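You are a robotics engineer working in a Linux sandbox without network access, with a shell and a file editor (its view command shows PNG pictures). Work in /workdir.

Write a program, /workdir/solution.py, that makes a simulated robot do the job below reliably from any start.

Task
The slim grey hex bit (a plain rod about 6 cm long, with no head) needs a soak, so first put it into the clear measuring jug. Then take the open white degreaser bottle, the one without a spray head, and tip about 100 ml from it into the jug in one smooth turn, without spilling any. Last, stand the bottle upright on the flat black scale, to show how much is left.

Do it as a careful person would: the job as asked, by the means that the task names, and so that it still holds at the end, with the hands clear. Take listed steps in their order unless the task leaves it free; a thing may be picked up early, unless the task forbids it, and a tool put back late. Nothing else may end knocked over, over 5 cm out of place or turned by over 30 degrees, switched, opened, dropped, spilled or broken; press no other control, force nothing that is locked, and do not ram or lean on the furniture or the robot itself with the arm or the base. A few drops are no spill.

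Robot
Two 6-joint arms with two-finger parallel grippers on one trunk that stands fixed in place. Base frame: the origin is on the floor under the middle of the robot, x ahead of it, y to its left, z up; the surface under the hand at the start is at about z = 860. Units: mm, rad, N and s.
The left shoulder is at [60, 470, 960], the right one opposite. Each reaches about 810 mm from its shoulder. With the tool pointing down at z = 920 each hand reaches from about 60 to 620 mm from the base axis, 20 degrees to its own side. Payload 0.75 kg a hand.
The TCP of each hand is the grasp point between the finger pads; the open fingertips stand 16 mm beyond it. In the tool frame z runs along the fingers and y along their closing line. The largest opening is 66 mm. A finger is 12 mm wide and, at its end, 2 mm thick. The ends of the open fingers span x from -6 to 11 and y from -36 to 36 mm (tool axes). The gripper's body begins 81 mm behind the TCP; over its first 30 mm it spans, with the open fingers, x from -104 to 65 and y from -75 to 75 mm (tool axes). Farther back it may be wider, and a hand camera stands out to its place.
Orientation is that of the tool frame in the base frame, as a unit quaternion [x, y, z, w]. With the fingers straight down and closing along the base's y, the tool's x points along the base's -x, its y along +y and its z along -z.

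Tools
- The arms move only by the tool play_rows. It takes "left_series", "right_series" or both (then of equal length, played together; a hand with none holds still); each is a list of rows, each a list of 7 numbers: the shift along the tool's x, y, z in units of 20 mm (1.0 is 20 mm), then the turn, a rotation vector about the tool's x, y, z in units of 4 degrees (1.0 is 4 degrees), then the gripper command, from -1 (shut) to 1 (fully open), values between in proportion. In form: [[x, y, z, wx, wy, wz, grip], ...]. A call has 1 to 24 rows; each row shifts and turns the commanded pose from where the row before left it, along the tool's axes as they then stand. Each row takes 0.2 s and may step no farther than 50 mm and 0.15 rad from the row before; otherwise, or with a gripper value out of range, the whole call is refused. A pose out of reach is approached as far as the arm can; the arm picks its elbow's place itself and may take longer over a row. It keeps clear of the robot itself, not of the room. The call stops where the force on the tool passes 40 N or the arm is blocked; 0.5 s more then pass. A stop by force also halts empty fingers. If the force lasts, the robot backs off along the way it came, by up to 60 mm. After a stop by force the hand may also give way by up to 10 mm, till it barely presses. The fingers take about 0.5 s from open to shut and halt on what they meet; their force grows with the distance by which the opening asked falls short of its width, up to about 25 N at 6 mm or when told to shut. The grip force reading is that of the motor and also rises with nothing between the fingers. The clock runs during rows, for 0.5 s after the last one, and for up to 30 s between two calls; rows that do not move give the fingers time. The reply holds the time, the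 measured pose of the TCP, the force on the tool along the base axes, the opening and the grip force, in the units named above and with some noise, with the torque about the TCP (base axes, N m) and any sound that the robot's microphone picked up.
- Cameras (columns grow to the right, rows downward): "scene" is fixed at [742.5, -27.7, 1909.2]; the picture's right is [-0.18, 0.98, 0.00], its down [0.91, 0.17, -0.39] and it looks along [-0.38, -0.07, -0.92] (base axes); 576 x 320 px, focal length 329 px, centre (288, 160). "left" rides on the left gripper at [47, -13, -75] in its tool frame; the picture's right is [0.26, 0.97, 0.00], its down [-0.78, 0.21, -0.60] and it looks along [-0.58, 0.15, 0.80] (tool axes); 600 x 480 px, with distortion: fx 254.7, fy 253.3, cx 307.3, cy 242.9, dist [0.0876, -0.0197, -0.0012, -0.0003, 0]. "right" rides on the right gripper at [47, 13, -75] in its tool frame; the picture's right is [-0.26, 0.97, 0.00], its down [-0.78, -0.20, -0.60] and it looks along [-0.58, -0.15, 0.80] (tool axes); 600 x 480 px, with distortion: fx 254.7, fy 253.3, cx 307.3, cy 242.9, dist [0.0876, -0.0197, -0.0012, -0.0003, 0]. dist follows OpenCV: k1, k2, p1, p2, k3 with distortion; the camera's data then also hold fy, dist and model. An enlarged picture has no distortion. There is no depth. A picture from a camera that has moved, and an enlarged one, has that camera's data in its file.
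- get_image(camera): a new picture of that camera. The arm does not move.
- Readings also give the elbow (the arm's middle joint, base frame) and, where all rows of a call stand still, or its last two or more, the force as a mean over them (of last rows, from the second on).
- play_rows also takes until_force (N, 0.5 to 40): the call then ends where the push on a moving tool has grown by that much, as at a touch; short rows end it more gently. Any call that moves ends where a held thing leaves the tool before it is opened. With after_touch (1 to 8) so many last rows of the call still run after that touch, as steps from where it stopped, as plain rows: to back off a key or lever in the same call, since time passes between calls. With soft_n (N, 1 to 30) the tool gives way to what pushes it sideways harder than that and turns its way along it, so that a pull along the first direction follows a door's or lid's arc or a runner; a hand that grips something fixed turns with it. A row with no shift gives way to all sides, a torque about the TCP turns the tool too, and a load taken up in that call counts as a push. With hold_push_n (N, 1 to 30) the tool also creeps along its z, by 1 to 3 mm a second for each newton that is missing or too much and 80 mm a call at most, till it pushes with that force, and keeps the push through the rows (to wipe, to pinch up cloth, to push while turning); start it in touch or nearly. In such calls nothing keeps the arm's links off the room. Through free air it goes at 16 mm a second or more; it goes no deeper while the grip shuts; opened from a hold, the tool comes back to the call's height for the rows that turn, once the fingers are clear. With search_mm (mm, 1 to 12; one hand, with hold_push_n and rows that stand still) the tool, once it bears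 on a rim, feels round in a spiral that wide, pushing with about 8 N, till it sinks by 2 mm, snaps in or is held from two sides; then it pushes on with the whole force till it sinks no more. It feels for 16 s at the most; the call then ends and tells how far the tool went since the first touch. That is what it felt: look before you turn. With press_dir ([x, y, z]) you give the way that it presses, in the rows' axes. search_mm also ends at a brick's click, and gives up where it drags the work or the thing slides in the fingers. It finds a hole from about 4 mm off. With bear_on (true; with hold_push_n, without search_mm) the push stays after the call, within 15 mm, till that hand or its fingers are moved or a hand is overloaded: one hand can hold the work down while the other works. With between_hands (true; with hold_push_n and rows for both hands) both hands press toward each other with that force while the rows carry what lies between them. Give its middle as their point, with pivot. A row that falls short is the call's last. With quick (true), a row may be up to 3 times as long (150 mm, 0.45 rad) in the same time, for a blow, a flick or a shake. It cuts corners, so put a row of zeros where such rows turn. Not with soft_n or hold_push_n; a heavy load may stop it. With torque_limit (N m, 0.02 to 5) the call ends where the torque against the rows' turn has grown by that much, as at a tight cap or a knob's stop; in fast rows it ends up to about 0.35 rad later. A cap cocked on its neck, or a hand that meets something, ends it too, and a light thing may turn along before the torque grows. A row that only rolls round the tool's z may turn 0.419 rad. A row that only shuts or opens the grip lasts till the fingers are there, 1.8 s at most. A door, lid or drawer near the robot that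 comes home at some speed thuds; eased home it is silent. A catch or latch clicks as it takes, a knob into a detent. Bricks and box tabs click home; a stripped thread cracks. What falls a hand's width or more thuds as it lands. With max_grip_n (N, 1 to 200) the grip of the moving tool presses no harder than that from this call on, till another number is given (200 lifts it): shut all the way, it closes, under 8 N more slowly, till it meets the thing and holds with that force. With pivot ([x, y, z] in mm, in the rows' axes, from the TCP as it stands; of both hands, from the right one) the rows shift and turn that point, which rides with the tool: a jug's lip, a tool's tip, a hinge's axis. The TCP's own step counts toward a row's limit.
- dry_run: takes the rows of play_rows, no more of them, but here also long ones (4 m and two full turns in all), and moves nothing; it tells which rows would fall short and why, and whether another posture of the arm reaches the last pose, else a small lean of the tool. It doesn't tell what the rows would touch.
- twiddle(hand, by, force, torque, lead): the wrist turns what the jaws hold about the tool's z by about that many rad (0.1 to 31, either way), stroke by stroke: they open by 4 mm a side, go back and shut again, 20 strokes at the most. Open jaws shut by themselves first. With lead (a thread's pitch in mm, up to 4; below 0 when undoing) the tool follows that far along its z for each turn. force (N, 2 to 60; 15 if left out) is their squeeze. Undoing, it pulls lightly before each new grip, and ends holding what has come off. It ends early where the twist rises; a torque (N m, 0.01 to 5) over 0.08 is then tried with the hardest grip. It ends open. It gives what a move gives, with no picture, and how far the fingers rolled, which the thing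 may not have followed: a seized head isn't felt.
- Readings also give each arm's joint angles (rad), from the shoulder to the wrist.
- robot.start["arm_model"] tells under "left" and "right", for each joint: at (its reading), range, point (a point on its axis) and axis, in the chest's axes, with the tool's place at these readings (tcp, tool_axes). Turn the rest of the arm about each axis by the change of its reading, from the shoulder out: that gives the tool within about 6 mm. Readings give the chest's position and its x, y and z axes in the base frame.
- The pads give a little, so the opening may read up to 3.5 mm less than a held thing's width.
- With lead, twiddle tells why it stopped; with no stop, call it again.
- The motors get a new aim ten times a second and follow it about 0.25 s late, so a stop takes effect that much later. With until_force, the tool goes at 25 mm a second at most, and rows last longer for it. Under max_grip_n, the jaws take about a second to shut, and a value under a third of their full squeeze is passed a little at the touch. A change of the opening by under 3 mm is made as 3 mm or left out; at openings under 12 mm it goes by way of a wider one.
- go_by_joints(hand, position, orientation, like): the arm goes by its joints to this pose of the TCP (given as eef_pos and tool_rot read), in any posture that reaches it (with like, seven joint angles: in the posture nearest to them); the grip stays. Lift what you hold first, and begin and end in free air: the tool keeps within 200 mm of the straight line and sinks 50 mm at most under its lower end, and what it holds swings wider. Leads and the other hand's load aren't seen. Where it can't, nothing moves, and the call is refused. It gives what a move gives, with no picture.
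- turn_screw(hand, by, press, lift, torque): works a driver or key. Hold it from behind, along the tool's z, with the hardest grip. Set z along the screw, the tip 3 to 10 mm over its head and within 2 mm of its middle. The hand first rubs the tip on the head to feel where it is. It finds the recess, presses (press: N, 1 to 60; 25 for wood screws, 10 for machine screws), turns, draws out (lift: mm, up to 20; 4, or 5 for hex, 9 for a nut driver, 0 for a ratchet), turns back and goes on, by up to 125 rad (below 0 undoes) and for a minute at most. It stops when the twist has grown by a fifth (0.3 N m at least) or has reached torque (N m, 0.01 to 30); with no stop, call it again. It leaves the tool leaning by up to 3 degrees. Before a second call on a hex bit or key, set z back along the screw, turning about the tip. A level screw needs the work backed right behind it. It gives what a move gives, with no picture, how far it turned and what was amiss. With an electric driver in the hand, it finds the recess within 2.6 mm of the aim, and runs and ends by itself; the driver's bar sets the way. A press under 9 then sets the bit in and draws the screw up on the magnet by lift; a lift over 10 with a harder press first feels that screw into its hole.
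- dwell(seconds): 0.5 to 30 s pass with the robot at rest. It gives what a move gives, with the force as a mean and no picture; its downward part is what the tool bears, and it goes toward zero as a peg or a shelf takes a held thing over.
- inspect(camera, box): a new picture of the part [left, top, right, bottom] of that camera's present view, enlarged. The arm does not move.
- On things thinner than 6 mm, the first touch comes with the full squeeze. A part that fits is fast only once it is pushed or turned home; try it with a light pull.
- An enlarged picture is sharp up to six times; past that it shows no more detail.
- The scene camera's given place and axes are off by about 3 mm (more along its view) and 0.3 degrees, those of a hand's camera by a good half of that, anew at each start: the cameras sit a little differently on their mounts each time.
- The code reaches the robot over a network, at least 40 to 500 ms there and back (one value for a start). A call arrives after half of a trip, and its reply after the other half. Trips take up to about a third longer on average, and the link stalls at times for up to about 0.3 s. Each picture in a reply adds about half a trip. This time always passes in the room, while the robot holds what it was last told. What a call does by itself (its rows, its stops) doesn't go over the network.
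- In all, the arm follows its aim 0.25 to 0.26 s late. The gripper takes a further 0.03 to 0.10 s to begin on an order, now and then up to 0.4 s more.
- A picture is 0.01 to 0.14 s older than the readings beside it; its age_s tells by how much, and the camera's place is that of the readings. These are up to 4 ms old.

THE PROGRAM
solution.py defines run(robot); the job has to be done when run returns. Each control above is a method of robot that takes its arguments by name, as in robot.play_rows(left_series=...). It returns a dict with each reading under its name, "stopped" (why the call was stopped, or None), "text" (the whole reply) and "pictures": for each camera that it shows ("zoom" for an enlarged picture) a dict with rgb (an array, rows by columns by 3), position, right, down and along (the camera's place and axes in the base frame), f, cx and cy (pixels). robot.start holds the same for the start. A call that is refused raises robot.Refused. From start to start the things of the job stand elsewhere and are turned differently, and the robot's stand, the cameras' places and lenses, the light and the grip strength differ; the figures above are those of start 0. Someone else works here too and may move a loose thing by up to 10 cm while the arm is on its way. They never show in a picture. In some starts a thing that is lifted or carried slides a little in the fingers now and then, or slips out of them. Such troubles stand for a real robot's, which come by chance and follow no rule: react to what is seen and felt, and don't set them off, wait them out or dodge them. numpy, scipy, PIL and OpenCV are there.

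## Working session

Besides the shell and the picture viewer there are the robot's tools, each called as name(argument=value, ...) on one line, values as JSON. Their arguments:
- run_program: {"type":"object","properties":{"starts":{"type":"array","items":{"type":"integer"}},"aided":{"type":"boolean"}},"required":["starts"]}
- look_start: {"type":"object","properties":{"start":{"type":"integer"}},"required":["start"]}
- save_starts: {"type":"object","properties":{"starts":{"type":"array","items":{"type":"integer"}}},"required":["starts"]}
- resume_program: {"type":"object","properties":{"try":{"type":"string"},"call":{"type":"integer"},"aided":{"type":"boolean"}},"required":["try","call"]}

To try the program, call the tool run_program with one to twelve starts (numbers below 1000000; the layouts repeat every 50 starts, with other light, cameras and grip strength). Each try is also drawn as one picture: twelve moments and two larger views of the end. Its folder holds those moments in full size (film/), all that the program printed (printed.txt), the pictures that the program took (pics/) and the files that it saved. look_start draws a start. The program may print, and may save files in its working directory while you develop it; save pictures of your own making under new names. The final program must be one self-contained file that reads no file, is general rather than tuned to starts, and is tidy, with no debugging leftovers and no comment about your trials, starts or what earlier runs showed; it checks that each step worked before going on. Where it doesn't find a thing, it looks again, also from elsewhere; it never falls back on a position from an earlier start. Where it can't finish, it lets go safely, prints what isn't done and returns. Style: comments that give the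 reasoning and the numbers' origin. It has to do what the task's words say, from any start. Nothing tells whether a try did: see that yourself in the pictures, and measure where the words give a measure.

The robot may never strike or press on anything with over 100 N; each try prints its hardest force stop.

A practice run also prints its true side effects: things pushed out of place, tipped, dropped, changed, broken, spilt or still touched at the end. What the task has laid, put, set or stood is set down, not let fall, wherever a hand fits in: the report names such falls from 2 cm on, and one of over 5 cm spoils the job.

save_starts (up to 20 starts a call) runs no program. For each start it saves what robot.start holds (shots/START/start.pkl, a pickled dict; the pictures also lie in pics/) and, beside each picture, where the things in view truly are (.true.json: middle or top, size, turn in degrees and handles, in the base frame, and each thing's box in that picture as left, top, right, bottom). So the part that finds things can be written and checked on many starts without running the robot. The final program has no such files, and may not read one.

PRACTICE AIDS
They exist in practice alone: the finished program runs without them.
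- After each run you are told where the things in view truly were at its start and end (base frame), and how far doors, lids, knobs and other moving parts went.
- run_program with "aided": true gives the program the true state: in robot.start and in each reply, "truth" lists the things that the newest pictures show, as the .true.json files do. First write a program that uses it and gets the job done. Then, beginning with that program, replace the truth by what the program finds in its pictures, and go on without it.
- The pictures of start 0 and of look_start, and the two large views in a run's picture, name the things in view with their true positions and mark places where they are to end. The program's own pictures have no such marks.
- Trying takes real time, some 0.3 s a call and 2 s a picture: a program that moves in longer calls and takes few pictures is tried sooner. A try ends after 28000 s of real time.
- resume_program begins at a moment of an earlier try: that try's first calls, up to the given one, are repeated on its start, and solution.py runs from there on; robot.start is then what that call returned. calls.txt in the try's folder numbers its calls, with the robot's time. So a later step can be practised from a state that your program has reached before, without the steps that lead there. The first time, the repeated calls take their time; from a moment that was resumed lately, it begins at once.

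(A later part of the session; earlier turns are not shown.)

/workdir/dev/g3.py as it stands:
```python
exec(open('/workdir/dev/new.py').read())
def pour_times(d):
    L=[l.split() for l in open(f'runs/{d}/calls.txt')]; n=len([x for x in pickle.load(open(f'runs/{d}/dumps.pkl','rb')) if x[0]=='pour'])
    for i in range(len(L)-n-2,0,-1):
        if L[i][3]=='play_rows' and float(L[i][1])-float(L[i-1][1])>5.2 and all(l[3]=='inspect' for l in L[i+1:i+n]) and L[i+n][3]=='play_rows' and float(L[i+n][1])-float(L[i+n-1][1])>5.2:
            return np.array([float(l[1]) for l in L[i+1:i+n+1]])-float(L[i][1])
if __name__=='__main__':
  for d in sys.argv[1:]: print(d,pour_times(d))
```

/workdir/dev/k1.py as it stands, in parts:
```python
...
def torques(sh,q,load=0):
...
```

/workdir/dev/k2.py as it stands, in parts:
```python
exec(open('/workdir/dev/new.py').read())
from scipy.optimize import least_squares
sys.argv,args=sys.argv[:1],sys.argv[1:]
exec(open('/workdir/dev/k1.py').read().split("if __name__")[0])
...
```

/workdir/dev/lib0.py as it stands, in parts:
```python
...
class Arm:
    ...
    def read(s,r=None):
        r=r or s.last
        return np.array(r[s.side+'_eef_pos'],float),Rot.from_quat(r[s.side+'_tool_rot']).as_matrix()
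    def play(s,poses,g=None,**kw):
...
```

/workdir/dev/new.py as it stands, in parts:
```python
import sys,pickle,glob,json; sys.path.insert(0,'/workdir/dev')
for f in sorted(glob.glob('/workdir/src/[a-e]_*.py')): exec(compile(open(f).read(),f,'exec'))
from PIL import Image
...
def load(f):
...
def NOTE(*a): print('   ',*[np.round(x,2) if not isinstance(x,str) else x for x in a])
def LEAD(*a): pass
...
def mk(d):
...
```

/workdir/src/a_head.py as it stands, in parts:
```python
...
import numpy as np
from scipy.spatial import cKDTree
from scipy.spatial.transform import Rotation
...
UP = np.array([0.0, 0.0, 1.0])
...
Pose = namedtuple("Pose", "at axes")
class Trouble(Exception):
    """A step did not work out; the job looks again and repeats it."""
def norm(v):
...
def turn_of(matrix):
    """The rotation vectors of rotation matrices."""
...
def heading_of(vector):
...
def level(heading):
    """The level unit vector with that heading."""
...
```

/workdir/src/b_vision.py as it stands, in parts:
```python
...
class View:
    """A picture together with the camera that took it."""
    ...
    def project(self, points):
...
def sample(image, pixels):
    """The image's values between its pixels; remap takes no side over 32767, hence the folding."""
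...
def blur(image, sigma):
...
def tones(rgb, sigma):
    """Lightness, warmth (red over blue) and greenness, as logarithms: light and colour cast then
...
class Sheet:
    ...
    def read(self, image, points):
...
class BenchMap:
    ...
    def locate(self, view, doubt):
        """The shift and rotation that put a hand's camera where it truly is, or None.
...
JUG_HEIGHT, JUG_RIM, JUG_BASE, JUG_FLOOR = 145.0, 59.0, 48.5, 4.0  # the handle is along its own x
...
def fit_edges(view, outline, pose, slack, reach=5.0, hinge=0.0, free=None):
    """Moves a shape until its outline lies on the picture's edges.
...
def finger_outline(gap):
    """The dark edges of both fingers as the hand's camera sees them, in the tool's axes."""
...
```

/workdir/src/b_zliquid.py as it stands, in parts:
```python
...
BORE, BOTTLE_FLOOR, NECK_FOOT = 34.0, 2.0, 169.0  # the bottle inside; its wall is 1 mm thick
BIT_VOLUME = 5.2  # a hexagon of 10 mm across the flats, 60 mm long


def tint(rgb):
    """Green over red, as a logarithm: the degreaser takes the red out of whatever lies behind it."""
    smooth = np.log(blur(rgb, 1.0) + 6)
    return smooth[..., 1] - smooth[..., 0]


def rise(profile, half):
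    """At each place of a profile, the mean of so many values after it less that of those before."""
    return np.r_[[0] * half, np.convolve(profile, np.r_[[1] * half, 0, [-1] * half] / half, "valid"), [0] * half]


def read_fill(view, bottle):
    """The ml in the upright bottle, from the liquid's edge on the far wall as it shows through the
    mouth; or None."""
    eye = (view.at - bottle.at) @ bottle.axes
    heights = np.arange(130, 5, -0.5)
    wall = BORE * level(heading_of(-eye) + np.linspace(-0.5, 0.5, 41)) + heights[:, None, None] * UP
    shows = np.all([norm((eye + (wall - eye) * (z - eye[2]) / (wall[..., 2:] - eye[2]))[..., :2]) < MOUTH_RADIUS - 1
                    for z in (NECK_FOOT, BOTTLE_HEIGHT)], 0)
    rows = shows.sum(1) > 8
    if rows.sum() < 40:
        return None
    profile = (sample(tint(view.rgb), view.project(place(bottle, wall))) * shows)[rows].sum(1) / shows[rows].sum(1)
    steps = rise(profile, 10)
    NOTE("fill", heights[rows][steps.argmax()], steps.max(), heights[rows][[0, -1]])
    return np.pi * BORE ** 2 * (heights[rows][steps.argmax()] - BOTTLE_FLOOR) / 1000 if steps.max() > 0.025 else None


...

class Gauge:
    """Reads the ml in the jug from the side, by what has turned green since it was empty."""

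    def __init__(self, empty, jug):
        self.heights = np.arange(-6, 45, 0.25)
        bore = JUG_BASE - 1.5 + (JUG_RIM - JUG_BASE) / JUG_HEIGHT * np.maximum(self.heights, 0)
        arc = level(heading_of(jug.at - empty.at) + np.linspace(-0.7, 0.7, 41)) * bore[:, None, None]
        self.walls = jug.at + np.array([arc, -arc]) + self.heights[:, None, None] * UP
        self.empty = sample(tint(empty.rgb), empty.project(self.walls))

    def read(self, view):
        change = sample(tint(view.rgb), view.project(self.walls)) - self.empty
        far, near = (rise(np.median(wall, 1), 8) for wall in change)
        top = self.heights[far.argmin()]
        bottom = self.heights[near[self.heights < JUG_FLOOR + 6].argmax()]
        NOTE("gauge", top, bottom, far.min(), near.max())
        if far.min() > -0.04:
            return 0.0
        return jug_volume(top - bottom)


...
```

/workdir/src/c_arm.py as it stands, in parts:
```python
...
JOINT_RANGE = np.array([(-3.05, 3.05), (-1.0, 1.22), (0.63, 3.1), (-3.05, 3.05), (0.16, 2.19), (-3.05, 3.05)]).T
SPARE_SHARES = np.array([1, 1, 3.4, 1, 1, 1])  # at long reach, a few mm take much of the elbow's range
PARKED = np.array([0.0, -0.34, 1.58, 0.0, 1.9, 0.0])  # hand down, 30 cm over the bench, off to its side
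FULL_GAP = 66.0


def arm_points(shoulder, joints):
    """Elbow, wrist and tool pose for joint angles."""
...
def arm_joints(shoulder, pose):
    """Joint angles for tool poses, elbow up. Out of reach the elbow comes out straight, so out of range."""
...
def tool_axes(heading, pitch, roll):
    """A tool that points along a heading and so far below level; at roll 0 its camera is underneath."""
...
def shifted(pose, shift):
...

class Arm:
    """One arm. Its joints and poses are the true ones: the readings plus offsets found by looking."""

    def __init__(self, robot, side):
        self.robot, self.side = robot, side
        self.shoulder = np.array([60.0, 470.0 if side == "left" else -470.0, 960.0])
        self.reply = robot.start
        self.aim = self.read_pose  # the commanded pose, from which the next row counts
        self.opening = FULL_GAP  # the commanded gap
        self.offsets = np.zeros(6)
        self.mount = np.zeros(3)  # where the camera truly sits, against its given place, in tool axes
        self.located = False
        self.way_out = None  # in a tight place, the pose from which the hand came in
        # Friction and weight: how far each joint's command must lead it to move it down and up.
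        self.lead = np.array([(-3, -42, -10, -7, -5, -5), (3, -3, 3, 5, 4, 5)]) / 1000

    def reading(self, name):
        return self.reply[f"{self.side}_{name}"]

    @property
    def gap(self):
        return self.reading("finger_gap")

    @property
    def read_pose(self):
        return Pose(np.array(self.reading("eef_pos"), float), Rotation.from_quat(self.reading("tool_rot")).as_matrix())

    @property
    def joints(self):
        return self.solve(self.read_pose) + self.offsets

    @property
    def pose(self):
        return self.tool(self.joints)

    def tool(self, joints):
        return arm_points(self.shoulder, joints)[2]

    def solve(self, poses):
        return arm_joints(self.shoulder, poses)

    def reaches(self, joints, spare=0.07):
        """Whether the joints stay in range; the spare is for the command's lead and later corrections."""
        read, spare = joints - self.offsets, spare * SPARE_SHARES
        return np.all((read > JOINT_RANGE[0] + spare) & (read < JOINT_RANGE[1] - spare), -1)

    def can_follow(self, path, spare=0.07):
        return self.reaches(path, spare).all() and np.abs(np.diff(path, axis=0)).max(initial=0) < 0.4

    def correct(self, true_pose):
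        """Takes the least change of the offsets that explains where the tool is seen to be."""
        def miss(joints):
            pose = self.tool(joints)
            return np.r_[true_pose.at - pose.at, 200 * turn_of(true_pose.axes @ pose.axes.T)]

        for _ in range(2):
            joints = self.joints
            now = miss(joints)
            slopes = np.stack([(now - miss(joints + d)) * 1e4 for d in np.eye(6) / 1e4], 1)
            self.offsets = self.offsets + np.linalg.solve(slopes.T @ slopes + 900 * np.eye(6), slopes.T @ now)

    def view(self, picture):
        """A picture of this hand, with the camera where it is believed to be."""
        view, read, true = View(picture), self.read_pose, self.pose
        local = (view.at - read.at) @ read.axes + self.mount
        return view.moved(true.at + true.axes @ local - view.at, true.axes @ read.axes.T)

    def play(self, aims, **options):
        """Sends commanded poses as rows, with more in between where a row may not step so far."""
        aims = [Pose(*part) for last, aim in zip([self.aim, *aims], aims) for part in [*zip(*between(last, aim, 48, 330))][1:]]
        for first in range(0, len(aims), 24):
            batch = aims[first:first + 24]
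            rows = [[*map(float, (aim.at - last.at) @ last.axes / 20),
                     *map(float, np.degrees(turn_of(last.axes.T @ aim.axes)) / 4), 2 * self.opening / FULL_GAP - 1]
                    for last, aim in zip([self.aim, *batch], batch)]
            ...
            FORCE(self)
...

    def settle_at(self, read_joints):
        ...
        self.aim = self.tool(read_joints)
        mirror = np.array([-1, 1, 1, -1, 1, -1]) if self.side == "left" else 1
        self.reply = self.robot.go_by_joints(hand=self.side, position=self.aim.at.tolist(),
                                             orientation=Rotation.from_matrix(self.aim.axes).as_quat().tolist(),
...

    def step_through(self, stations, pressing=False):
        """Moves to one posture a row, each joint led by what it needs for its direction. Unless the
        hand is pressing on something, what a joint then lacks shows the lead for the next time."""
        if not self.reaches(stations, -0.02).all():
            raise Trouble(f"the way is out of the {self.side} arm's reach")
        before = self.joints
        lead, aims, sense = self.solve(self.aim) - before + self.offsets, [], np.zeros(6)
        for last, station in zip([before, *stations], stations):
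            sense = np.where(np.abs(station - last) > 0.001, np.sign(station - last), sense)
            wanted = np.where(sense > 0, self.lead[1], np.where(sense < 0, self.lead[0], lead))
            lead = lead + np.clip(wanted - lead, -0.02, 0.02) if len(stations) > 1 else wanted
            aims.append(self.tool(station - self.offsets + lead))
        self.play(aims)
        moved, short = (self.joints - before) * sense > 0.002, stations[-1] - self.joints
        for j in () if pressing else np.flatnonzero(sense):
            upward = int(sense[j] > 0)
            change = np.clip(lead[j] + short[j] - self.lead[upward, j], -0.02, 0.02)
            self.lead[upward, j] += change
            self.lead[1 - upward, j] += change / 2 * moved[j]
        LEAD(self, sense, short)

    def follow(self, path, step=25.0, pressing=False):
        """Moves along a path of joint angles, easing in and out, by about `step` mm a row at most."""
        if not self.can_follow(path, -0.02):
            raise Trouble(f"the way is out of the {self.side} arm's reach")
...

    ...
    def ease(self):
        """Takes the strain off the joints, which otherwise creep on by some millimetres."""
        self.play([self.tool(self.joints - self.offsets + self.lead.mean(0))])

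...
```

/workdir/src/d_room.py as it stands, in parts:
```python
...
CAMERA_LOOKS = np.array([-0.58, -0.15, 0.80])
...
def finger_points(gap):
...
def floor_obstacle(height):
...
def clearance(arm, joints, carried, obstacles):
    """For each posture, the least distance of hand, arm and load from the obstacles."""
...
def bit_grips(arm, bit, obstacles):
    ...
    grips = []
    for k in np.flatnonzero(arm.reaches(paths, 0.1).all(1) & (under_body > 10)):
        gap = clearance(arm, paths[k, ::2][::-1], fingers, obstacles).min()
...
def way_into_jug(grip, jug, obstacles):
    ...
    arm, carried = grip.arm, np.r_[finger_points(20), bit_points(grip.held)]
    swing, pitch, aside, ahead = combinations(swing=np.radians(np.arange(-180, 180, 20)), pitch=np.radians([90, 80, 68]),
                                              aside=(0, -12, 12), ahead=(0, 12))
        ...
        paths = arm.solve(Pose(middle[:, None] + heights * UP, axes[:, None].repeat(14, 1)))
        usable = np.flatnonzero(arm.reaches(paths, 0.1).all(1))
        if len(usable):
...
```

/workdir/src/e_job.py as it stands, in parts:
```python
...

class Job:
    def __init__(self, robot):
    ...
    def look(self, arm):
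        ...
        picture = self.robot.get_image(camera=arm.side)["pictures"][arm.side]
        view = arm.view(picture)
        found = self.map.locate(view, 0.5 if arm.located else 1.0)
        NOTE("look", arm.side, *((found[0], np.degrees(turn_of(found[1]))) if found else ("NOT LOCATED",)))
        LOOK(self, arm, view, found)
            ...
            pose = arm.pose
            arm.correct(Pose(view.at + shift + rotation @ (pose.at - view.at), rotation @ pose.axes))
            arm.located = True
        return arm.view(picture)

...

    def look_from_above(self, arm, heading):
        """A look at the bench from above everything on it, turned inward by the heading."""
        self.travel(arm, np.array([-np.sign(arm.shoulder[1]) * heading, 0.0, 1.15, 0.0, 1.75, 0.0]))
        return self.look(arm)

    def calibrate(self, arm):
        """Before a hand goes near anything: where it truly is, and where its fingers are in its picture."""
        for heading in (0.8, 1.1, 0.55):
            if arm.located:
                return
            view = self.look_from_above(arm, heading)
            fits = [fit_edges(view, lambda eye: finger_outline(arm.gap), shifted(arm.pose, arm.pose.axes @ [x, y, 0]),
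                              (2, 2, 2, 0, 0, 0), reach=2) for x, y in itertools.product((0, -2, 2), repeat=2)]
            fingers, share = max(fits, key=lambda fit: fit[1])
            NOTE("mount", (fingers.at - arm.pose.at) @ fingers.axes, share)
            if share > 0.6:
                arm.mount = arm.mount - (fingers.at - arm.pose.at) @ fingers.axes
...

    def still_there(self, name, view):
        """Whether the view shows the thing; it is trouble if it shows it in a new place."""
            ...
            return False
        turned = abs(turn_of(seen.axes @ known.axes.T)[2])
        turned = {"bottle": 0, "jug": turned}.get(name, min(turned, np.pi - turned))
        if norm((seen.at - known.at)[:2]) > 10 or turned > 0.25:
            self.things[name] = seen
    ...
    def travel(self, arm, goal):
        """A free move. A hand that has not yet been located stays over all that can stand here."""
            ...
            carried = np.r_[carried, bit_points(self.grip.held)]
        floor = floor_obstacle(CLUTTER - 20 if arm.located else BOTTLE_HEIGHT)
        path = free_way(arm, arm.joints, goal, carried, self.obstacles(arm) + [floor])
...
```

```bash
cd /workdir && cat > dev/k3.py <<'EOF'
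sys_argv=__import__('sys').argv; args=sys_argv[1:]; del sys_argv[1:]
exec(open('/workdir/dev/k1.py').read().split("if __name__")[0])
for d in args:
  M,L=pickle.load(open(f'runs/{d}/moves.pkl','rb'))
  for side in('left','right'):
    sh=np.array([60,470 if side=='left' else -470,960.]); m=[x for x in M if x['side']==side]
    R=np.array([x['read'] for x in m]); A=np.array([x['aim'] for x in m]); T=np.array([torques(sh,q) for q in R]); S=np.diff(R,axis=0); R,A,T=R[1:],A[1:],T[1:]
    print(d,side,len(R))
    for j in range(6):
        k=np.abs(S[:,j])>0.05; X=np.c_[np.ones(k.sum()),np.sign(S[k,j]),T[k,j],np.abs(T[k,j])*np.sign(S[k,j])]; y=(A-R)[k,j]*1000; w=np.ones(len(y))
        for _ in range(5): c=np.linalg.solve((X.T*w)@X+np.eye(4)*1e-3,(X.T*w)@y); r=y-X@c; w=1/(1+(r/4)**2)
        print('  q%d'%j,c.round(1),'res %.1f %.1f'%(1.48*np.median(np.abs(r)),r.std()),'T',T[k,j].min().round(2),T[k,j].max().round(2))
    F=np.array([norm(x['force']) for x in m])[1:]
    print('  F by q2',[(round(a,1),int(F[(R[:,2]>a)&(R[:,2]<b)].max(initial=0))) for a,b in zip([.7,.9,1.0,1.1,1.3,1.6],[.9,1.0,1.1,1.3,1.6,3])])
EOF
python3 dev/k3.py 018_start2 018_start8 018_start53
```

```text
018_start2 left 75
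  q0 [-0.2  0.7  0.   0. ] res 3.1 4.5 T -0.0 0.0
  q1 [ 7.8  7.7 -3.   1.6] res 4.0 10.1 T 1.99 8.74
  q2 [18.2 22.4 -5.4 -5. ] res 5.8 5.9 T 3.19 3.76
  q3 [-0.   5.4 -1.9 -6.3] res 4.4 6.0 T -0.47 0.45
  q4 [-3.9  5.  11.1 -3.5] res 4.6 5.2 T -0.25 0.38
  q5 [  0.1   3.2 -44.6  13.7] res 4.5 5.4 T -0.05 0.05
  F by q2 [(0.7, 0), (0.9, 24), (1.0, 21), (1.1, 21), (1.3, 19), (1.6, 17)]
018_start2 right 73
  q0 [-2.3  2.1  0.  -0. ] res 3.2 3.1 T -0.0 0.0
  q1 [13.9 12.1 -4.7  1.2] res 3.3 9.2 T 2.06 8.3
  q2 [ -7.6 -14.9   1.4   6.3] res 4.2 6.9 T 2.94 3.78
  q3 [  5.5   3.  -10.5   7.2] res 5.9 6.3 T -0.46 0.47
  q4 [ -2.    2.5 -13.3   3. ] res 4.4 4.3 T -0.4 0.4
  q5 [ -2.2   1.3 -66.1  55.1] res 6.1 6.5 T -0.05 0.05
  F by q2 [(0.7, 0), (0.9, 26), (1.0, 0), (1.1, 23), (1.3, 21), (1.6, 18)]
018_start8 left 73
  q0 [4.8 2.1 0.  0. ] res 3.4 3.9 T -0.0 0.0
  q1 [ 1.9 10.5 -2.7  1. ] res 4.9 7.1 T 1.32 8.23
  q2 [-19.4  16.5   5.1  -2. ] res 4.9 6.1 T 2.97 3.76
  q3 [-10.1   2.6 -12.1   3.5] res 4.4 4.7 T -0.45 0.47
  q4 [ -0.1   6.9 -17.7 -14.1] res 5.9 6.6 T -0.3 0.37
  q5 [  4.    4.5  -9.5 -69.8] res 6.0 5.7 T -0.05 0.05
  F by q2 [(0.7, 0), (0.9, 28), (1.0, 0), (1.1, 23), (1.3, 21), (1.6, 17)]
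018_start8 right 66
  q0 [ 0.6  2.8 -0.   0. ] res 3.3 4.6 T -0.0 0.0
  q1 [ 3.3 12.2 -3.3  1.3] res 3.7 8.9 T 1.16 8.69
  q2 [27.6 21.2 -7.2 -4.8] res 6.1 7.7 T 3.17 3.81
  q3 [  7.8   5.6 -14.4  -6.4] res 4.7 5.2 T -0.48 0.47
  q4 [ -2.5   4.6 -14.9  -2.4] res 6.2 6.5 T -0.26 0.33
  q5 [  0.8   3.5 -24.7  22.5] res 5.8 5.9 T -0.05 0.05
  F by q2 [(0.7, 25), (0.9, 23), (1.0, 22), (1.1, 22), (1.3, 18), (1.6, 17)]
018_start53 left 71
  q0 [-4.   1.7  0.   0. ] res 4.8 5.2 T -0.0 0.0
  q1 [ 7.3  9.2 -3.1  1.8] res 4.3 8.7 T 1.65 7.95
  q2 [11.3 32.  -3.8 -7.3] res 5.9 7.1 T 2.72 3.75
  q3 [ 2.9  5.6  3.5 -5.6] res 4.5 5.1 T -0.46 0.47
  q4 [ -3.5   5.7   0.6 -12.4] res 7.1 6.6 T -0.32 0.36
  q5 [-2.3  2.1 35.5 64.3] res 5.4 6.4 T -0.05 0.05
  F by q2 [(0.7, 17), (0.9, 26), (1.0, 17), (1.1, 22), (1.3, 21), (1.6, 18)]
018_start53 right 66
  q0 [-2.2  3.9 -0.   0. ] res 3.7 4.1 T -0.0 -0.0
  q1 [ 3.6  8.  -3.9  1.8] res 3.8 4.8 T 1.67 7.72
  q2 [-13.7  29.2   3.8  -6.3] res 5.2 7.0 T 2.87 3.77
  q3 [  7.9   4.3 -14.   -4.2] res 4.9 6.0 T -0.47 0.45
  q4 [ -1.2   2.7 -12.4   8.9] res 5.9 5.6 T -0.28 0.36
  q5 [ -2.9   4.  -23.8   7.7] res 6.1 7.4 T -0.05 0.05
  F by q2 [(0.7, 29), (0.9, 29), (1.0, 0), (1.1, 22), (1.3, 22), (1.6, 18)]
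```

```bash
cd /workdir && cat > /tmp/p.py <<'EOF'
s=open('/workdir/src/c_arm.py').read()
a=s.index('class Arm:'); b=s.index('    def follow(')
s=s[:a]+'''class Arm:
    """One arm. Its poses are the true ones: the readings, corrected by what its camera has seen."""

    # How far the zero of each joint and the shoulder's place (rad, mm) are likely to be off.
    LIKELY_ERRORS = np.array([0.02, 0.02, 0.02, 0.05, 0.03, 0.05, 7, 7, 2])

    def __init__(self, robot, side):
        self.robot, self.side = robot, side
        self.shoulder = np.array([60.0, 470.0 if side == "left" else -470.0, 960.0])
        self.reply = robot.start
        self.aim = self.read_pose  # the commanded pose, from which the next row counts
        self.opening = FULL_GAP  # the commanded gap
        self.errors = np.zeros(9)
        self.sightings = []  # joint readings, each with the place and axes that the tool truly had
        self.mount = None  # where the camera truly sits, against its given place, in tool axes
        self.way_out = None  # in a tight place, the pose from which the hand came in
        # Friction and weight: how far each joint's command must lead it to move it down and up.
        self.lead = np.array([(-3, -36, -6, -5, -5, -4), (3, 0, 6, 5, 5, 4)]) / 1000

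    def reading(self, name):
        return self.reply[f"{self.side}_{name}"]

    @property
    def gap(self):
        return self.reading("finger_gap")

    @property
    def read_pose(self):
        return Pose(np.array(self.reading("eef_pos"), float), Rotation.from_quat(self.reading("tool_rot")).as_matrix())

    @property
    def pose(self):
        return self.true_pose(self.solve(self.read_pose), self.errors)

    @property
    def joints(self):
        return self.solve(self.pose)

    def tool(self, joints):
        return arm_points(self.shoulder, joints)[2]

    def solve(self, poses):
        return arm_joints(self.shoulder, poses)

    def true_pose(self, read_joints, errors):
        return shifted(self.tool(read_joints + errors[:6]), errors[6:])

    def as_read(self, joints):
        """The joint readings at which the tool truly stands where these joints would put it."""
        return self.solve(shifted(self.tool(joints), -self.errors[6:])) - self.errors[:6]

    def reaches(self, joints, spare=0.07):
        """Whether the joints stay in range; the spare is for the command's lead and later corrections."""
        read, spare = self.as_read(joints), spare * SPARE_SHARES
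        return np.all((read > JOINT_RANGE[0] + spare) & (read < JOINT_RANGE[1] - spare), -1)

    def can_follow(self, path, spare=0.07):
        return self.reaches(path, spare).all() and np.abs(np.diff(path, axis=0)).max(initial=0) < 0.4

    def sighted_at(self, pose):
        """Fits the errors to all sightings, each good to about 1 mm and 0.2 degrees; the last counts most."""
        self.sightings.append((self.solve(self.read_pose), *pose))
        read, at, axes = map(np.array, zip(*self.sightings))
        weights = np.r_[[0.5] * (len(at) - 1), 1][:, None]

        def misses(scaled):
            tool = self.true_pose(read, scaled * self.LIKELY_ERRORS)
            return np.r_[(np.c_[at - tool.at, 300 * turn_of(axes @ tool.axes.swapaxes(1, 2))] * weights).ravel(), scaled]

        self.errors = least_squares(misses, self.errors / self.LIKELY_ERRORS, loss="soft_l1", f_scale=1.5).x * self.LIKELY_ERRORS

    def view(self, picture):
        """A picture of this hand, with the camera where it is believed to be."""
        view, read, true = View(picture), self.read_pose, self.pose
        local = (view.at - read.at) @ read.axes + (0 if self.mount is None else self.mount)
        return view.moved(true.at + true.axes @ local - view.at, true.axes @ read.axes.T)

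'''+s[s.index('    def play('):s.index('    def step_through(')]+'''    def step_through(self, stations, pressing=False):
        """Moves to one posture a row, each joint led by what it needs for its direction. Unless the
        hand is pressing on something, what a joint then lacks shows the lead for the next time."""
        if not self.reaches(stations, -0.02).all():
            raise Trouble(f"the way is out of the {self.side} arm's reach")
        before, stations = self.solve(self.read_pose), self.as_read(stations)
        lead, aims, sense = self.solve(self.aim) - before, [], np.zeros(6)
        for last, station in zip([before, *stations], stations):
            sense = np.where(np.abs(station - last) > 0.001, np.sign(station - last), sense)
            wanted = np.where(sense > 0, self.lead[1], np.where(sense < 0, self.lead[0], lead))
            lead = lead + np.clip(wanted - lead, -0.02, 0.02) if len(stations) > 1 else wanted
            aims.append(self.tool(station + lead))
        self.play(aims)
        after = self.solve(self.read_pose)
        moved, short = (after - before) * sense > 0.002, stations[-1] - after
        for j in () if pressing else np.flatnonzero(sense):
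            upward = int(sense[j] > 0)
            change = np.clip(lead[j] + short[j] - self.lead[upward, j], -0.02, 0.02)
            self.lead[upward, j] += change
            self.lead[1 - upward, j] += change / 2 * moved[j]
        self.lead.sort(axis=0)  # friction never helps
        LEAD(self, sense, short)

'''+s[b:]
s=s.replace("self.play([self.tool(self.joints - self.offsets + self.lead.mean(0))])","self.play([self.tool(self.solve(self.read_pose) + self.lead.mean(0))])")
open('/workdir/src/c_arm.py','w').write(s)
def sub(f,a,b,n=1):
    f='/workdir/src/'+f; s=open(f).read(); assert s.count(a)>=1,(f,a); open(f,'w').write(s.replace(a,b,n))
sub('a_head.py','from scipy.spatial import cKDTree','from scipy.optimize import least_squares\nfrom scipy.spatial import cKDTree')
sub('e_job.py',"""        view = arm.view(picture)
        found = self.map.locate(view, 0.5 if arm.located else 1.0)
""","""        if arm.mount is None:
            arm.mount = camera_error(arm.view(picture), arm)
        view = arm.view(picture)
        found = self.map.locate(view, 0.4 if arm.sightings else 1.0)
""")
sub('e_job.py',"""            arm.correct(Pose(view.at + shift + rotation @ (pose.at - view.at), rotation @ pose.axes))
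            arm.located = True
""","""            arm.sighted_at(Pose(view.at + shift + rotation @ (pose.at - view.at), rotation @ pose.axes))
""")
s=open('/workdir/src/e_job.py').read()
a=s.index('    def calibrate('); b=s.index('    def still_there(')
s=s[:a]+'''    def calibrate(self, arm):
        """Before a hand goes near anything. It takes two unlike postures to tell the joints' errors
        from the shoulder's; for the second the tool is level, as it is for the bottle."""
        inward = -np.sign(arm.shoulder[1])
        for heading, posture in itertools.product((0.8, 1.1, 0.55), (LOOKING_DOWN, LOOKING_AHEAD)):
            if len(arm.sightings) < 2:
                self.look_from_above(arm, heading, posture)
        if len(arm.sightings) < 2:
            raise Trouble(f"the {arm.side} hand's camera does not recognise the bench")

'''.replace("        inward = -np.sign(arm.shoulder[1])\n","")+s[b:]
s=s.replace('''    def look_from_above(self, arm, heading):
        """A look at the bench from above everything on it, turned inward by the heading."""
        self.travel(arm, np.array([-np.sign(arm.shoulder[1]) * heading, 0.0, 1.15, 0.0, 1.75, 0.0]))
''','''    def look_from_above(self, arm, heading, posture=LOOKING_DOWN):
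        """A look at the bench from above everything on it, turned inward by the heading."""
        self.travel(arm, (posture + [heading, 0, 0, 0, 0, 0]) * (MIRROR if arm.side == "left" else 1))
''')
s=s.replace("CLUTTER - 20 if arm.located else","CLUTTER - 20 if arm.sightings else")
s=s.replace('''class Job:''','''def camera_error(view, arm):
    """How far a hand's camera sits from its given place, by where the fingers show in it; or None."""
    fits = [fit_edges(view, lambda eye: finger_outline(arm.gap), shifted(arm.pose, arm.pose.axes @ [x, y, 0]),
                      (2, 2, 2, 0, 0, 0), reach=2) for x, y in itertools.product((0, -2, 2), repeat=2)]
    fingers, share = max(fits, key=lambda fit: fit[1])
    NOTE("mount", (arm.pose.at - fingers.at) @ fingers.axes, share)
    return (arm.pose.at - fingers.at) @ fingers.axes if share > 0.6 else None


class Job:''')
s=s.replace('''        turned = abs(turn_of(seen.axes @ known.axes.T)[2])
        turned = {"bottle": 0, "jug": turned}.get(name, min(turned, np.pi - turned))
        if norm((seen.at - known.at)[:2]) > 10 or turned > 0.25:''','''        if norm((seen.at - known.at)[:2]) > 10:''')
open('/workdir/src/e_job.py','w').write(s)
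sub('c_arm.py',"FULL_GAP = 66.0\n","""LOOKING_DOWN = np.array([0.0, 0.0, 1.15, 0.0, 1.75, 0.0])  # postures of the right arm, as high as that
LOOKING_AHEAD = np.array([0.0, -0.2, 1.75, -1.2, 0.7, -2.0])
MIRROR = np.array([-1, 1, 1, -1, 1, -1])
FULL_GAP = 66.0
""")
sub('c_arm.py',"""        mirror = np.array([-1, 1, 1, -1, 1, -1]) if self.side == "left" else 1
""","""        mirror = MIRROR if self.side == "left" else 1  # the left arm counts its turns the other way
""")
sub('d_room.py',"arm.reaches(paths, 0.1).all(1) & (under_body","arm.reaches(paths).all(1) & (under_body")
sub('d_room.py',"np.flatnonzero(arm.reaches(paths, 0.1).all(1))","np.flatnonzero(arm.reaches(paths).all(1))")
sub('d_room.py',"pitch=np.radians([90, 80, 68])","pitch=np.radians([90, 80, 68, 58])")
EOF
python3 /tmp/p.py; python3 dev/t.py 0.63 | cut -c1-3,50- | sed -n '8p;15p;20p'
cat > dev/k4.py <<'EOF'
exec(open('/workdir/dev/new.py').read())
class R: start=pickle.load(open('shots/0/start.pkl','rb'))
rnd=np.random.default_rng(0)
for d in ('018_start2','018_start8','018_start53'):
  for side in('left','right'):
    M,L=pickle.load(open(f'runs/{d}/moves.pkl','rb'))
    L=[l for l in L if l['side']==side and l['true'] is not None and l['score']>0.3][1:]
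    Q=np.array([l['read'] for l in L]); P=np.array([l['true'][0] for l in L]); A=np.array([l['true'][1] for l in L]); out=[]
    for n in (1,2,3,5,8):
        e=[]
        for _ in range(12):
            a=Arm(R,side)
            for k in rnd.choice(len(L),n,replace=False):
                p=a.tool(Q[k]); a.reply={side+'_eef_pos':p.at,side+'_tool_rot':Rotation.from_matrix(p.axes).as_quat()}; a.sighted_at(Pose(P[k],A[k]))
            t=a.true_pose(Q,a.errors); e.append((np.median(norm(t.at-P)),np.degrees(np.median(norm(turn_of(A@t.axes.swapaxes(1,2)))))))
        out.append(np.mean(e,0))
    print(d,side,*out)
a=Arm(R,'right')
for q in (LOOKING_DOWN,LOOKING_AHEAD):
    q=q+[.8,0,0,0,0,0]; p=a.tool(q); print(p.at,p.axes.T,p.axes@CAMERA_LOOKS,clearance(a,q,finger_points(66),[floor_obstacle(0)]))
for sw in (.6,-.6):
  for pit in(0.3,0.5):
    print(a.solve(Pose(np.array([400,-100,1230.]),tool_axes(.83+sw,pit,np.pi))))
EOF
python3 dev/k4.py
```

```text
 7 .] | l 882 555 741 n2y 010 022 | r 405 539 674 n6y 514 532 
14 .] | l 761 493 741 n5y 010 052 | r 451 572 674 n6y 534 534 
19  | l 798 505 714 n0- 032 043 | r 496 573 777 n6y 530 520 
018_start2 left [4.93 0.8 ] [3.46 0.48] [2.95 0.37] [2.78 0.35] [2.57 0.31]
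018_start2 right [2.53 0.57] [3.56 0.56] [1.95 0.34] [1.89 0.38] [1.52 0.28]
018_start8 left [3.38 0.71] [2.75 0.48] [2.27 0.42] [2.17 0.39] [1.96 0.34]
018_start8 right [3.41 0.57] [2.33 0.29] [2.19 0.27] [1.99 0.25] [1.86 0.23]
018_start53 left [3.37 0.5 ] [2.82 0.33] [2.18 0.24] [2.01 0.21] [1.83 0.2 ]
018_start53 right [2.84 0.71] [3.71 0.6 ] [2.29 0.5 ] [2.04 0.31] [1.83 0.3 ]
[ 325.92 -196.2  1188.35] [[-0.68 -0.7  -0.24]
 [-0.72  0.7   0.  ]
 [ 0.17  0.17 -0.97]] [ 0.63  0.44 -0.64] 310.9052739592237
[ 461.78 -228.67 1228.68] [[ 0.2   0.16  0.97]
 [ 0.16 -0.98  0.12]
 [ 0.97  0.13 -0.22]] [ 0.64  0.16 -0.75] 277.1608583242082
[0.52 0.01 1.46 1.13 0.98 1.91]
[0.56 0.07 1.27 0.84 1.12 2.17]
[ 1.13  0.01  1.46 -1.13  0.97 -1.91]
[ 1.1   0.06  1.27 -0.84  1.12 -2.17]
```

```bash
cd /workdir && cat > dev/g6.py <<'EOF'
args=__import__('sys').argv[1:]; del __import__('sys').argv[1:]
exec(open('/workdir/dev/g3.py').read().split("if __name__")[0])
def edges(e,jug,v,show=None):
    hs=np.arange(-6,36,0.25); bore=JUG_BASE-1.5+(JUG_RIM-JUG_BASE)/JUG_HEIGHT*np.maximum(hs,0)
    arc=level(heading_of(jug.at-e.at)+np.linspace(-1.0,1.0,72))*bore[:,None,None]
    walls=jug.at+np.array([arc,-arc])+hs[:,None,None]*UP
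    px=e.project(walls)
    T=sample(tones(v.rgb,1.0),px)-sample(tones(e.rgb,1.0),px)
    red=T[...,2]-T[...,1]/2; green=T[...,2]
    def prof(x): return x.reshape(len(hs),6,-1).mean(2).T
    far=np.array([rise(p,8) for p in prof(red[0])]); nb=np.array([rise(p,8) for p in prof(red[1])]); nt=np.array([rise(p,8) for p in prof(green[1])])
    f=hs[far.argmin(1)]; b=hs[nb[:,hs<10].argmax(1)]; t=hs[nt.argmin(1)]
    return f,t,b
for d in args:
    D=pickle.load(open(f'runs/{d}/dumps.pkl','rb'))
    P=[mk(x[1]) for x in D if x[0]=='pour']; E=[x for x in D if x[0]=='empty'][-1]
    e=mk(E[1]); jug=Pose(*E[2][0]); ts=pour_times(d); print(d)
    for t,v in zip(ts,P):
        f,n,b=edges(e,jug,v); m=np.median
        print('%4.1f'%t,f,n,b,'| %3.0f %3.0f  %3.0f'%(7.1*(m(f)-m(b)),7.1*(m(n)-m(b)),7.1*((m(f)+m(n))/2-m(b))))
EOF
python3 dev/g6.py 015_start0 015_start8 017_start1 017_start3 016_start2
```

```text
015_start0
 0.4 [11.5   9.   11.    7.    8.25 10.25] [12.75 11.25 11.   12.75 11.25  9.  ] [7.75 7.   6.75 6.75 6.75 6.5 ] |  20  32   26
 1.5 [12.   11.5  11.5  10.75 10.5  10.75] [12.5  12.5  13.75 14.   11.75 10.75] [8.   7.25 7.   6.75 6.75 6.5 ] |  30  40   35
 2.7 [14.5  14.   14.5  12.75 12.75 13.  ] [15.   20.25 14.75 14.25 13.   11.5 ] [8.25 7.5  7.   7.   6.75 6.75] |  46  53   50
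 3.7 [14.25 13.75 15.   14.5  13.75 13.5 ] [15.   15.   14.75 14.   14.75 13.5 ] [8.5  7.5  7.25 7.   7.   6.75] |  49  54   51
 4.9 [15.5  15.5  16.5  11.5  14.75 15.  ] [16.25 15.5  15.25 15.75 15.25 14.  ] [8.5  7.75 7.5  7.25 7.   7.  ] |  56  57   56
 6.0 [19.25  0.5  16.   16.   16.5  15.5 ] [16.25 16.25 16.   16.5  16.   14.5 ] [8.75 8.   7.5  7.5  7.25 7.  ] |  60  61   61
 7.1 [17.25 17.75 15.75 15.75 16.5  16.  ] [16.75 16.75 17.5  17.75 15.75 14.25] [9.   8.   7.75 7.5  7.25 7.  ] |  61  65   63
 8.3 [18.25 10.25 18.25 17.   15.5  15.  ] [18.   17.5  16.   18.25 17.   15.75] [9.   8.25 7.75 7.75 7.25 7.25] |  60  67   64
 9.4 [20.25 20.25 19.75 19.5  19.25 19.  ] [18.5  18.25 18.   18.   17.5  16.75] [7.   6.5  6.5  6.25 5.75 5.75] |  94  83   88
15.4 [21.   21.   20.5  20.5  20.   19.75] [19.5  19.   18.75 18.75 18.25 17.5 ] [7.75 7.25 7.   6.75 6.5  6.25] |  97  84   91
015_start8
 0.1 [ 4.    3.25 -4.   31.   18.   20.25] [ 7.75 32.75 30.5   6.5   7.5  25.5 ] [0.75 1.25 1.5  1.5  1.75 2.  ] |  67 107   87
 0.8 [ 6.25  6.5  -4.   31.   18.   20.25] [ 5.5  32.75 30.5   8.25  8.75 21.  ] [0.25 1.25 1.75 1.75 1.75 1.75] |  75  93   84
 1.4 [ 7.5   8.25 -4.   31.   18.   20.25] [ 8.5  32.75  8.25  9.5   9.    9.5 ] [0.75 1.25 1.75 1.75 1.75 1.75] |  81  53   67
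 2.1 [ 8.5   9.25 -4.   31.25 18.25  0.25] [ 8.25 32.75 30.75  9.25 10.5  11.75] [0.75 1.5  1.75 1.75 2.   2.  ] |  51  67   59
 2.7 [ 9.75 10.25 -4.   31.25 18.25 20.5 ] [10.   32.75 30.5  10.5  12.25 11.  ] [0.75 1.5  1.75 2.   2.   2.  ] |  88  69   79
 3.4 [10.5  10.5  -4.   31.25 18.25  0.5 ] [ 9.75 32.75 30.75 12.25 12.   11.75] [0.75 1.5  2.   2.   2.   2.  ] |  60  72   66
 4.0 [11.   12.   -4.   31.25 18.25 20.5 ] [10.75 32.75 30.5  11.25 11.75 12.  ] [0.75 1.5  2.   2.   2.   2.  ] |  93  70   82
 4.7 [12.   11.5  -4.   31.25 18.25 20.5 ] [11.   33.   30.5  12.   12.75 12.5 ] [0.75 1.5  2.   2.   2.   2.25] |  93  75   84
 5.3 [11.75 12.75 -4.   31.25 18.5   0.5 ] [12.   33.   30.75 11.5  12.25 12.5 ] [0.75 1.5  2.   2.   2.   2.25] |  73  74   73
 6.0 [11.75  6.   31.5  31.25 18.5  20.5 ] [11.   33.   12.75 13.   13.5  14.  ] [1.   1.75 2.   2.   2.25 2.25] | 124  80  102
 6.6 [13.5  13.25 -4.   31.25 18.5   0.5 ] [11.   32.75 31.   13.   14.25 13.5 ] [1.   1.75 2.   2.25 2.25 2.25] |  80  83   82
 7.2 [12.5  12.75 -4.   31.25 18.5   0.5 ] [12.25 33.   31.   13.   14.5  14.25] [1.   1.75 2.25 2.25 2.25 2.25] |  74  86   80
 7.9 [13.5  3.  -4.  31.5 18.5  0.5] [11.5  33.   30.75 13.25 14.75 14.  ] [1.   1.75 2.25 2.25 2.25 2.25] |  43  86   64
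 8.5 [14.   14.75 -4.   31.5  18.5   0.5 ] [12.5  33.   31.   14.5  15.5  14.25] [1.   1.75 2.25 2.25 2.25 2.5 ] |  86  91   88
 9.2 [12.75 13.   -4.   31.5  18.5   0.5 ] [11.75 33.   31.   13.25 14.75 13.25] [1.   1.75 2.25 2.25 2.25 2.5 ] |  75  83   79
 9.8 [13.  14.  -4.  31.5 18.5  0.5] [12.25 33.   31.   14.5  14.75 14.25] [1.   1.75 2.25 2.25 2.25 2.5 ] |  80  88   84
10.5 [15.75 16.   -4.   31.5  18.5   0.5 ] [12.75 33.   14.25 14.25 14.75 14.5 ] [-1.   -0.25  0.25  0.75  1.    1.  ] | 109  99  104
15.9 [16.   16.25 -4.   31.5  18.5   0.75] [13.   33.25 14.5  14.5  15.   15.  ] [-1.    0.    0.75  1.    1.25  1.5 ] | 108  99  103
017_start1
 0.3 [ 3.   -0.25  0.   28.5  30.   -3.25] [12.    1.25  2.75  4.5   3.75  2.5 ] [-2.   -1.75 -1.25 -1.25 -1.5  -2.  ] |  22  35   28
 1.3 [ 4.75  5.25  5.   28.5  30.   -3.5 ] [ 2.5  3.5 27.   4.5  4.   2.5] [-2.25 -1.75 -1.5  -1.5  -1.5  -2.25] |  48  38   43
 2.3 [ 7.5   7.5   7.   -0.5  29.75  6.75] [ 2.25  3.   27.75  5.75  4.75  3.25] [-2.25 -1.75 -1.5  -1.5  -1.75 -2.25] |  64  41   52
 3.4 [ 5.75  5.25  6.    2.25 29.75  7.5 ] [6.   7.75 8.25 6.75 5.25 4.5 ] [-2.5  -2.   -1.75 -1.5  -1.75 -2.5 ] |  55  59   57
 4.4 [ 6.75  0.75 -1.75  7.   29.75  8.  ] [ 5.5   6.75  7.25  8.    8.   29.25] [-2.5  -2.   -1.75 -1.75 -2.   -2.5 ] |  63  68   66
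 5.4 [ 8.75  8.25  8.5   9.5  29.5   9.  ] [ 6.25  6.5   7.    7.25  6.25 29.75] [-2.75 -2.25 -2.   -1.75 -2.   -2.5 ] |  78  63   71
 6.4 [ 7.5   8.75  9.    8.25 29.5   8.75] [ 5.5   6.5   7.   10.    9.25  3.75] [-2.75 -2.25 -2.   -1.75 -2.   -2.5 ] |  77  63   70
 7.5 [ 9.75 10.5  -0.25  8.5  29.5   9.  ] [7.5  6.75 7.5  8.75 8.25 3.5 ] [-3.   -2.5  -2.25 -1.75 -2.   -2.75] |  83  70   77
 8.5 [ 9.25  9.5   9.75  9.5  29.25  9.75] [6.5  7.   7.5  8.75 8.5  3.5 ] [-3.   -2.5  -2.25 -2.   -2.   -2.75] |  85  68   77
 9.5 [11.25 11.25 11.25 11.25 29.25 12.  ] [7.   8.25 8.5  8.75 8.5  3.75] [-4.   -4.   -4.   -3.75 -4.   -3.75] | 108  88   98
15.3 [11.   11.   11.   11.25 29.   12.  ] [6.75 8.   8.25 8.5  8.25 3.25] [-4. -4. -4. -4. -4. -4.] | 107  86   97
017_start3
 0.3 [11.    5.25  8.    5.75 10.    6.  ] [22.5   3.25  4.75  7.75  8.75  8.5 ] [-1.5  -1.   -0.75 -0.5  -0.5  -0.25] |  54  62   58
 1.3 [10.75  9.75  9.75 10.   10.25 10.75] [11.25 10.75 10.75 10.75 12.   13.5 ] [-1.5  -1.   -0.75 -0.5  -0.5  -0.25] |  76  83   79
 2.4 [13.25 13.5   8.   12.75 13.   13.5 ] [11.5  13.5  13.75 13.75 14.   12.75] [-1.75 -1.   -0.75 -0.75 -0.5  -0.25] |  99 102  100
 8.2 [15.5  15.5  15.75 16.   16.25 16.75] [13.25 14.   14.25 14.25 14.25 14.  ] [-3.5  -3.   -2.5  -2.5  -2.25 -2.25] | 130 118  124
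016_start2
 0.1 [15.5  11.5  11.5  10.25  9.25  8.75] [17.75  7.5   7.5   8.25 15.   11.  ] [4.   3.5  3.   2.75 2.25 1.75] |  57  48   52
 0.6 [24.75 14.   13.   -2.75 13.5  12.  ] [31.75  9.5  33.5  12.   15.25 11.  ] [4.   3.5  3.25 3.   2.5  2.25] |  72  75   73
 1.2 [15.5  13.   13.25 13.75 14.25 12.25] [12.75 14.25 14.   14.75 17.5  13.5 ] [4.   3.5  3.25 3.   2.75 2.  ] |  74  78   76
 1.8 [15.75 15.75 15.5  15.5  16.   15.25] [13.   17.5  15.5  16.5  15.25 14.75] [4.25 3.5  3.25 3.   2.5  1.75] |  89  87   88
 2.4 [16.    0.5  16.5  -2.   15.5  15.75] [11.5  16.25 18.   17.5  16.   14.25] [2.75 2.25 2.25 1.75 1.25 0.  ] |  97 100   99
 7.8 [17.75 18.   17.   16.75 16.5  17.  ] [12.25 14.5  15.25 18.25 17.25 14.75] [3.5  3.   2.75 2.25 1.5  0.25] | 103  89   96
```

```bash
cd /workdir && cat > /tmp/p.py <<'EOF'
s=open('/workdir/src/b_zliquid.py').read()
a=s.index('def tint('); b=s.index('def read_fill(')
s=s[:a]+'''def tint(rgb):
    """Green over red, as a logarithm: the degreaser takes the red out of whatever lies behind it."""
    smooth = np.log(blur(rgb, 1.0) + 6)
    return smooth[..., 1] - smooth[..., 0]


def rise(profiles, half):
    """Along the first axis, the mean of so many values after each place less that of those before."""
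    return correlate1d(profiles, np.r_[[-1] * half, 0, [1] * half] / half, axis=0, mode="nearest")


'''+s[b:]
a=s.index('class Gauge:')
s=s[:a]+'''def read_jug(view, jug):
    """The ml in the jug, seen from the side. The pool's depth is taken between its own lower edge
    and its surface all round the wall, so that neither the camera's error nor waves count much."""
    heights = np.arange(-8, 36, 0.25)
    bore = JUG_BORE + JUG_TAPER * np.maximum(heights, 0)
    arc = level(heading_of(jug.at - view.at) + np.linspace(-1.1, 1.1, 80)) * bore[:, None, None]
    far, near = view.project(jug.at + np.array([arc, -arc]) + heights[:, None, None] * UP)
    tinted, greenness = tint(view.rgb), tones(view.rgb, 1.0)[..., 2]

    def edge(image, wall, sign, clear):
        """At each height, the share of the wall along which the image clearly rises (1) or falls (-1)."""
        return np.clip(sign * rise(sample(image, wall), 8) / clear, 0, 1).mean(1)

    def middle(strength):
        """The middle of the highest hump, which waves make wide."""
        peak = heights[gaussian_filter1d(strength, 4).argmax()]
        near_peak = np.abs(heights - peak) < 3
        return np.average(heights[near_peak], weights=(strength[near_peak] - strength[near_peak].min()) ** 2 + 1e-9)

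    floor = edge(tinted, near, 1, 0.6) * (heights < 12)
    if floor.max() < 0.2:
        return 0.0
    surface = (edge(tinted, far, -1, 0.25) + edge(greenness, near, -1, 0.25)) * (heights > middle(floor) + 1)
    depth = middle(surface) - middle(floor)
    NOTE("gauge", middle(floor), floor.max(), surface.max())
    return np.pi * (JUG_BORE + JUG_TAPER * (JUG_FLOOR + depth / 2)) ** 2 * depth / 1000
'''
s=s.replace("BIT_VOLUME = 5.2  # a hexagon of 10 mm across the flats, 60 mm long\n","JUG_BORE, JUG_TAPER = JUG_BASE - 1.5, (JUG_RIM - JUG_BASE) / JUG_HEIGHT  # the jug inside\n")
open('/workdir/src/b_zliquid.py','w').write(s)
s=open('/workdir/src/a_head.py').read()
s=s.replace("from scipy.optimize","from scipy.ndimage import correlate1d, gaussian_filter1d\nfrom scipy.optimize")
open('/workdir/src/a_head.py','w').write(s)
EOF
python3 /tmp/p.py; cat > dev/g6.py <<'EOF'
args=__import__('sys').argv[1:]; del __import__('sys').argv[1:]
exec(open('/workdir/dev/g3.py').read().split("if __name__")[0])
for d in args:
    D=pickle.load(open(f'runs/{d}/dumps.pkl','rb'))
    P=[mk(x[1]) for x in D if x[0]=='pour']; E=[x for x in D if x[0]=='empty'][-1]
    e=mk(E[1]); jug=Pose(*E[2][0]); ts=pour_times(d); N=[]
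    NOTE=lambda *a: N.append(a[1:])
    print(d,'empty',read_jug(e,jug),' '.join('%.1f:%.0f'%(t,read_jug(v,jug)) for t,v in zip(ts,P)))
    print('    ',np.array(N).min(0),np.array(N).max(0))
EOF
python3 dev/g6.py 015_start0 015_start8 017_start1 017_start3 016_start2
```

```text
015_start0 empty 0.0 0.4:26 1.5:34 2.7:46 3.7:48 4.9:54 6.0:59 7.1:61 8.3:63 9.4:87 15.4:87
     [1.12 0.29 0.41] [3.21 0.36 1.  ]
015_start8 empty 0.0 0.1:27 0.8:42 1.4:48 2.1:58 2.7:61 3.4:67 4.0:69 4.7:73 5.3:68 6.0:75 6.6:79 7.2:81 7.9:86 8.5:85 9.2:83 9.8:85 10.5:104 15.9:105
     [-1.24  0.29  0.3 ] [0.55 0.37 0.74]
017_start1 empty 0.0 0.3:31 1.3:39 2.3:44 3.4:61 4.4:63 5.4:69 6.4:69 7.5:73 8.5:76 9.5:92 15.3:92
     [-1.14  0.31  0.47] [1.05 0.39 0.91]
017_start3 empty 0.0 0.3:63 1.3:80 2.4:98 8.2:124
     [-1.01  0.28  0.46] [1.01 0.37 1.02]
016_start2 empty 0.0 0.1:42 0.6:67 1.2:78 1.8:90 2.4:101 7.8:103
     [1.78 0.25 0.44] [2.53 0.29 0.92]
```

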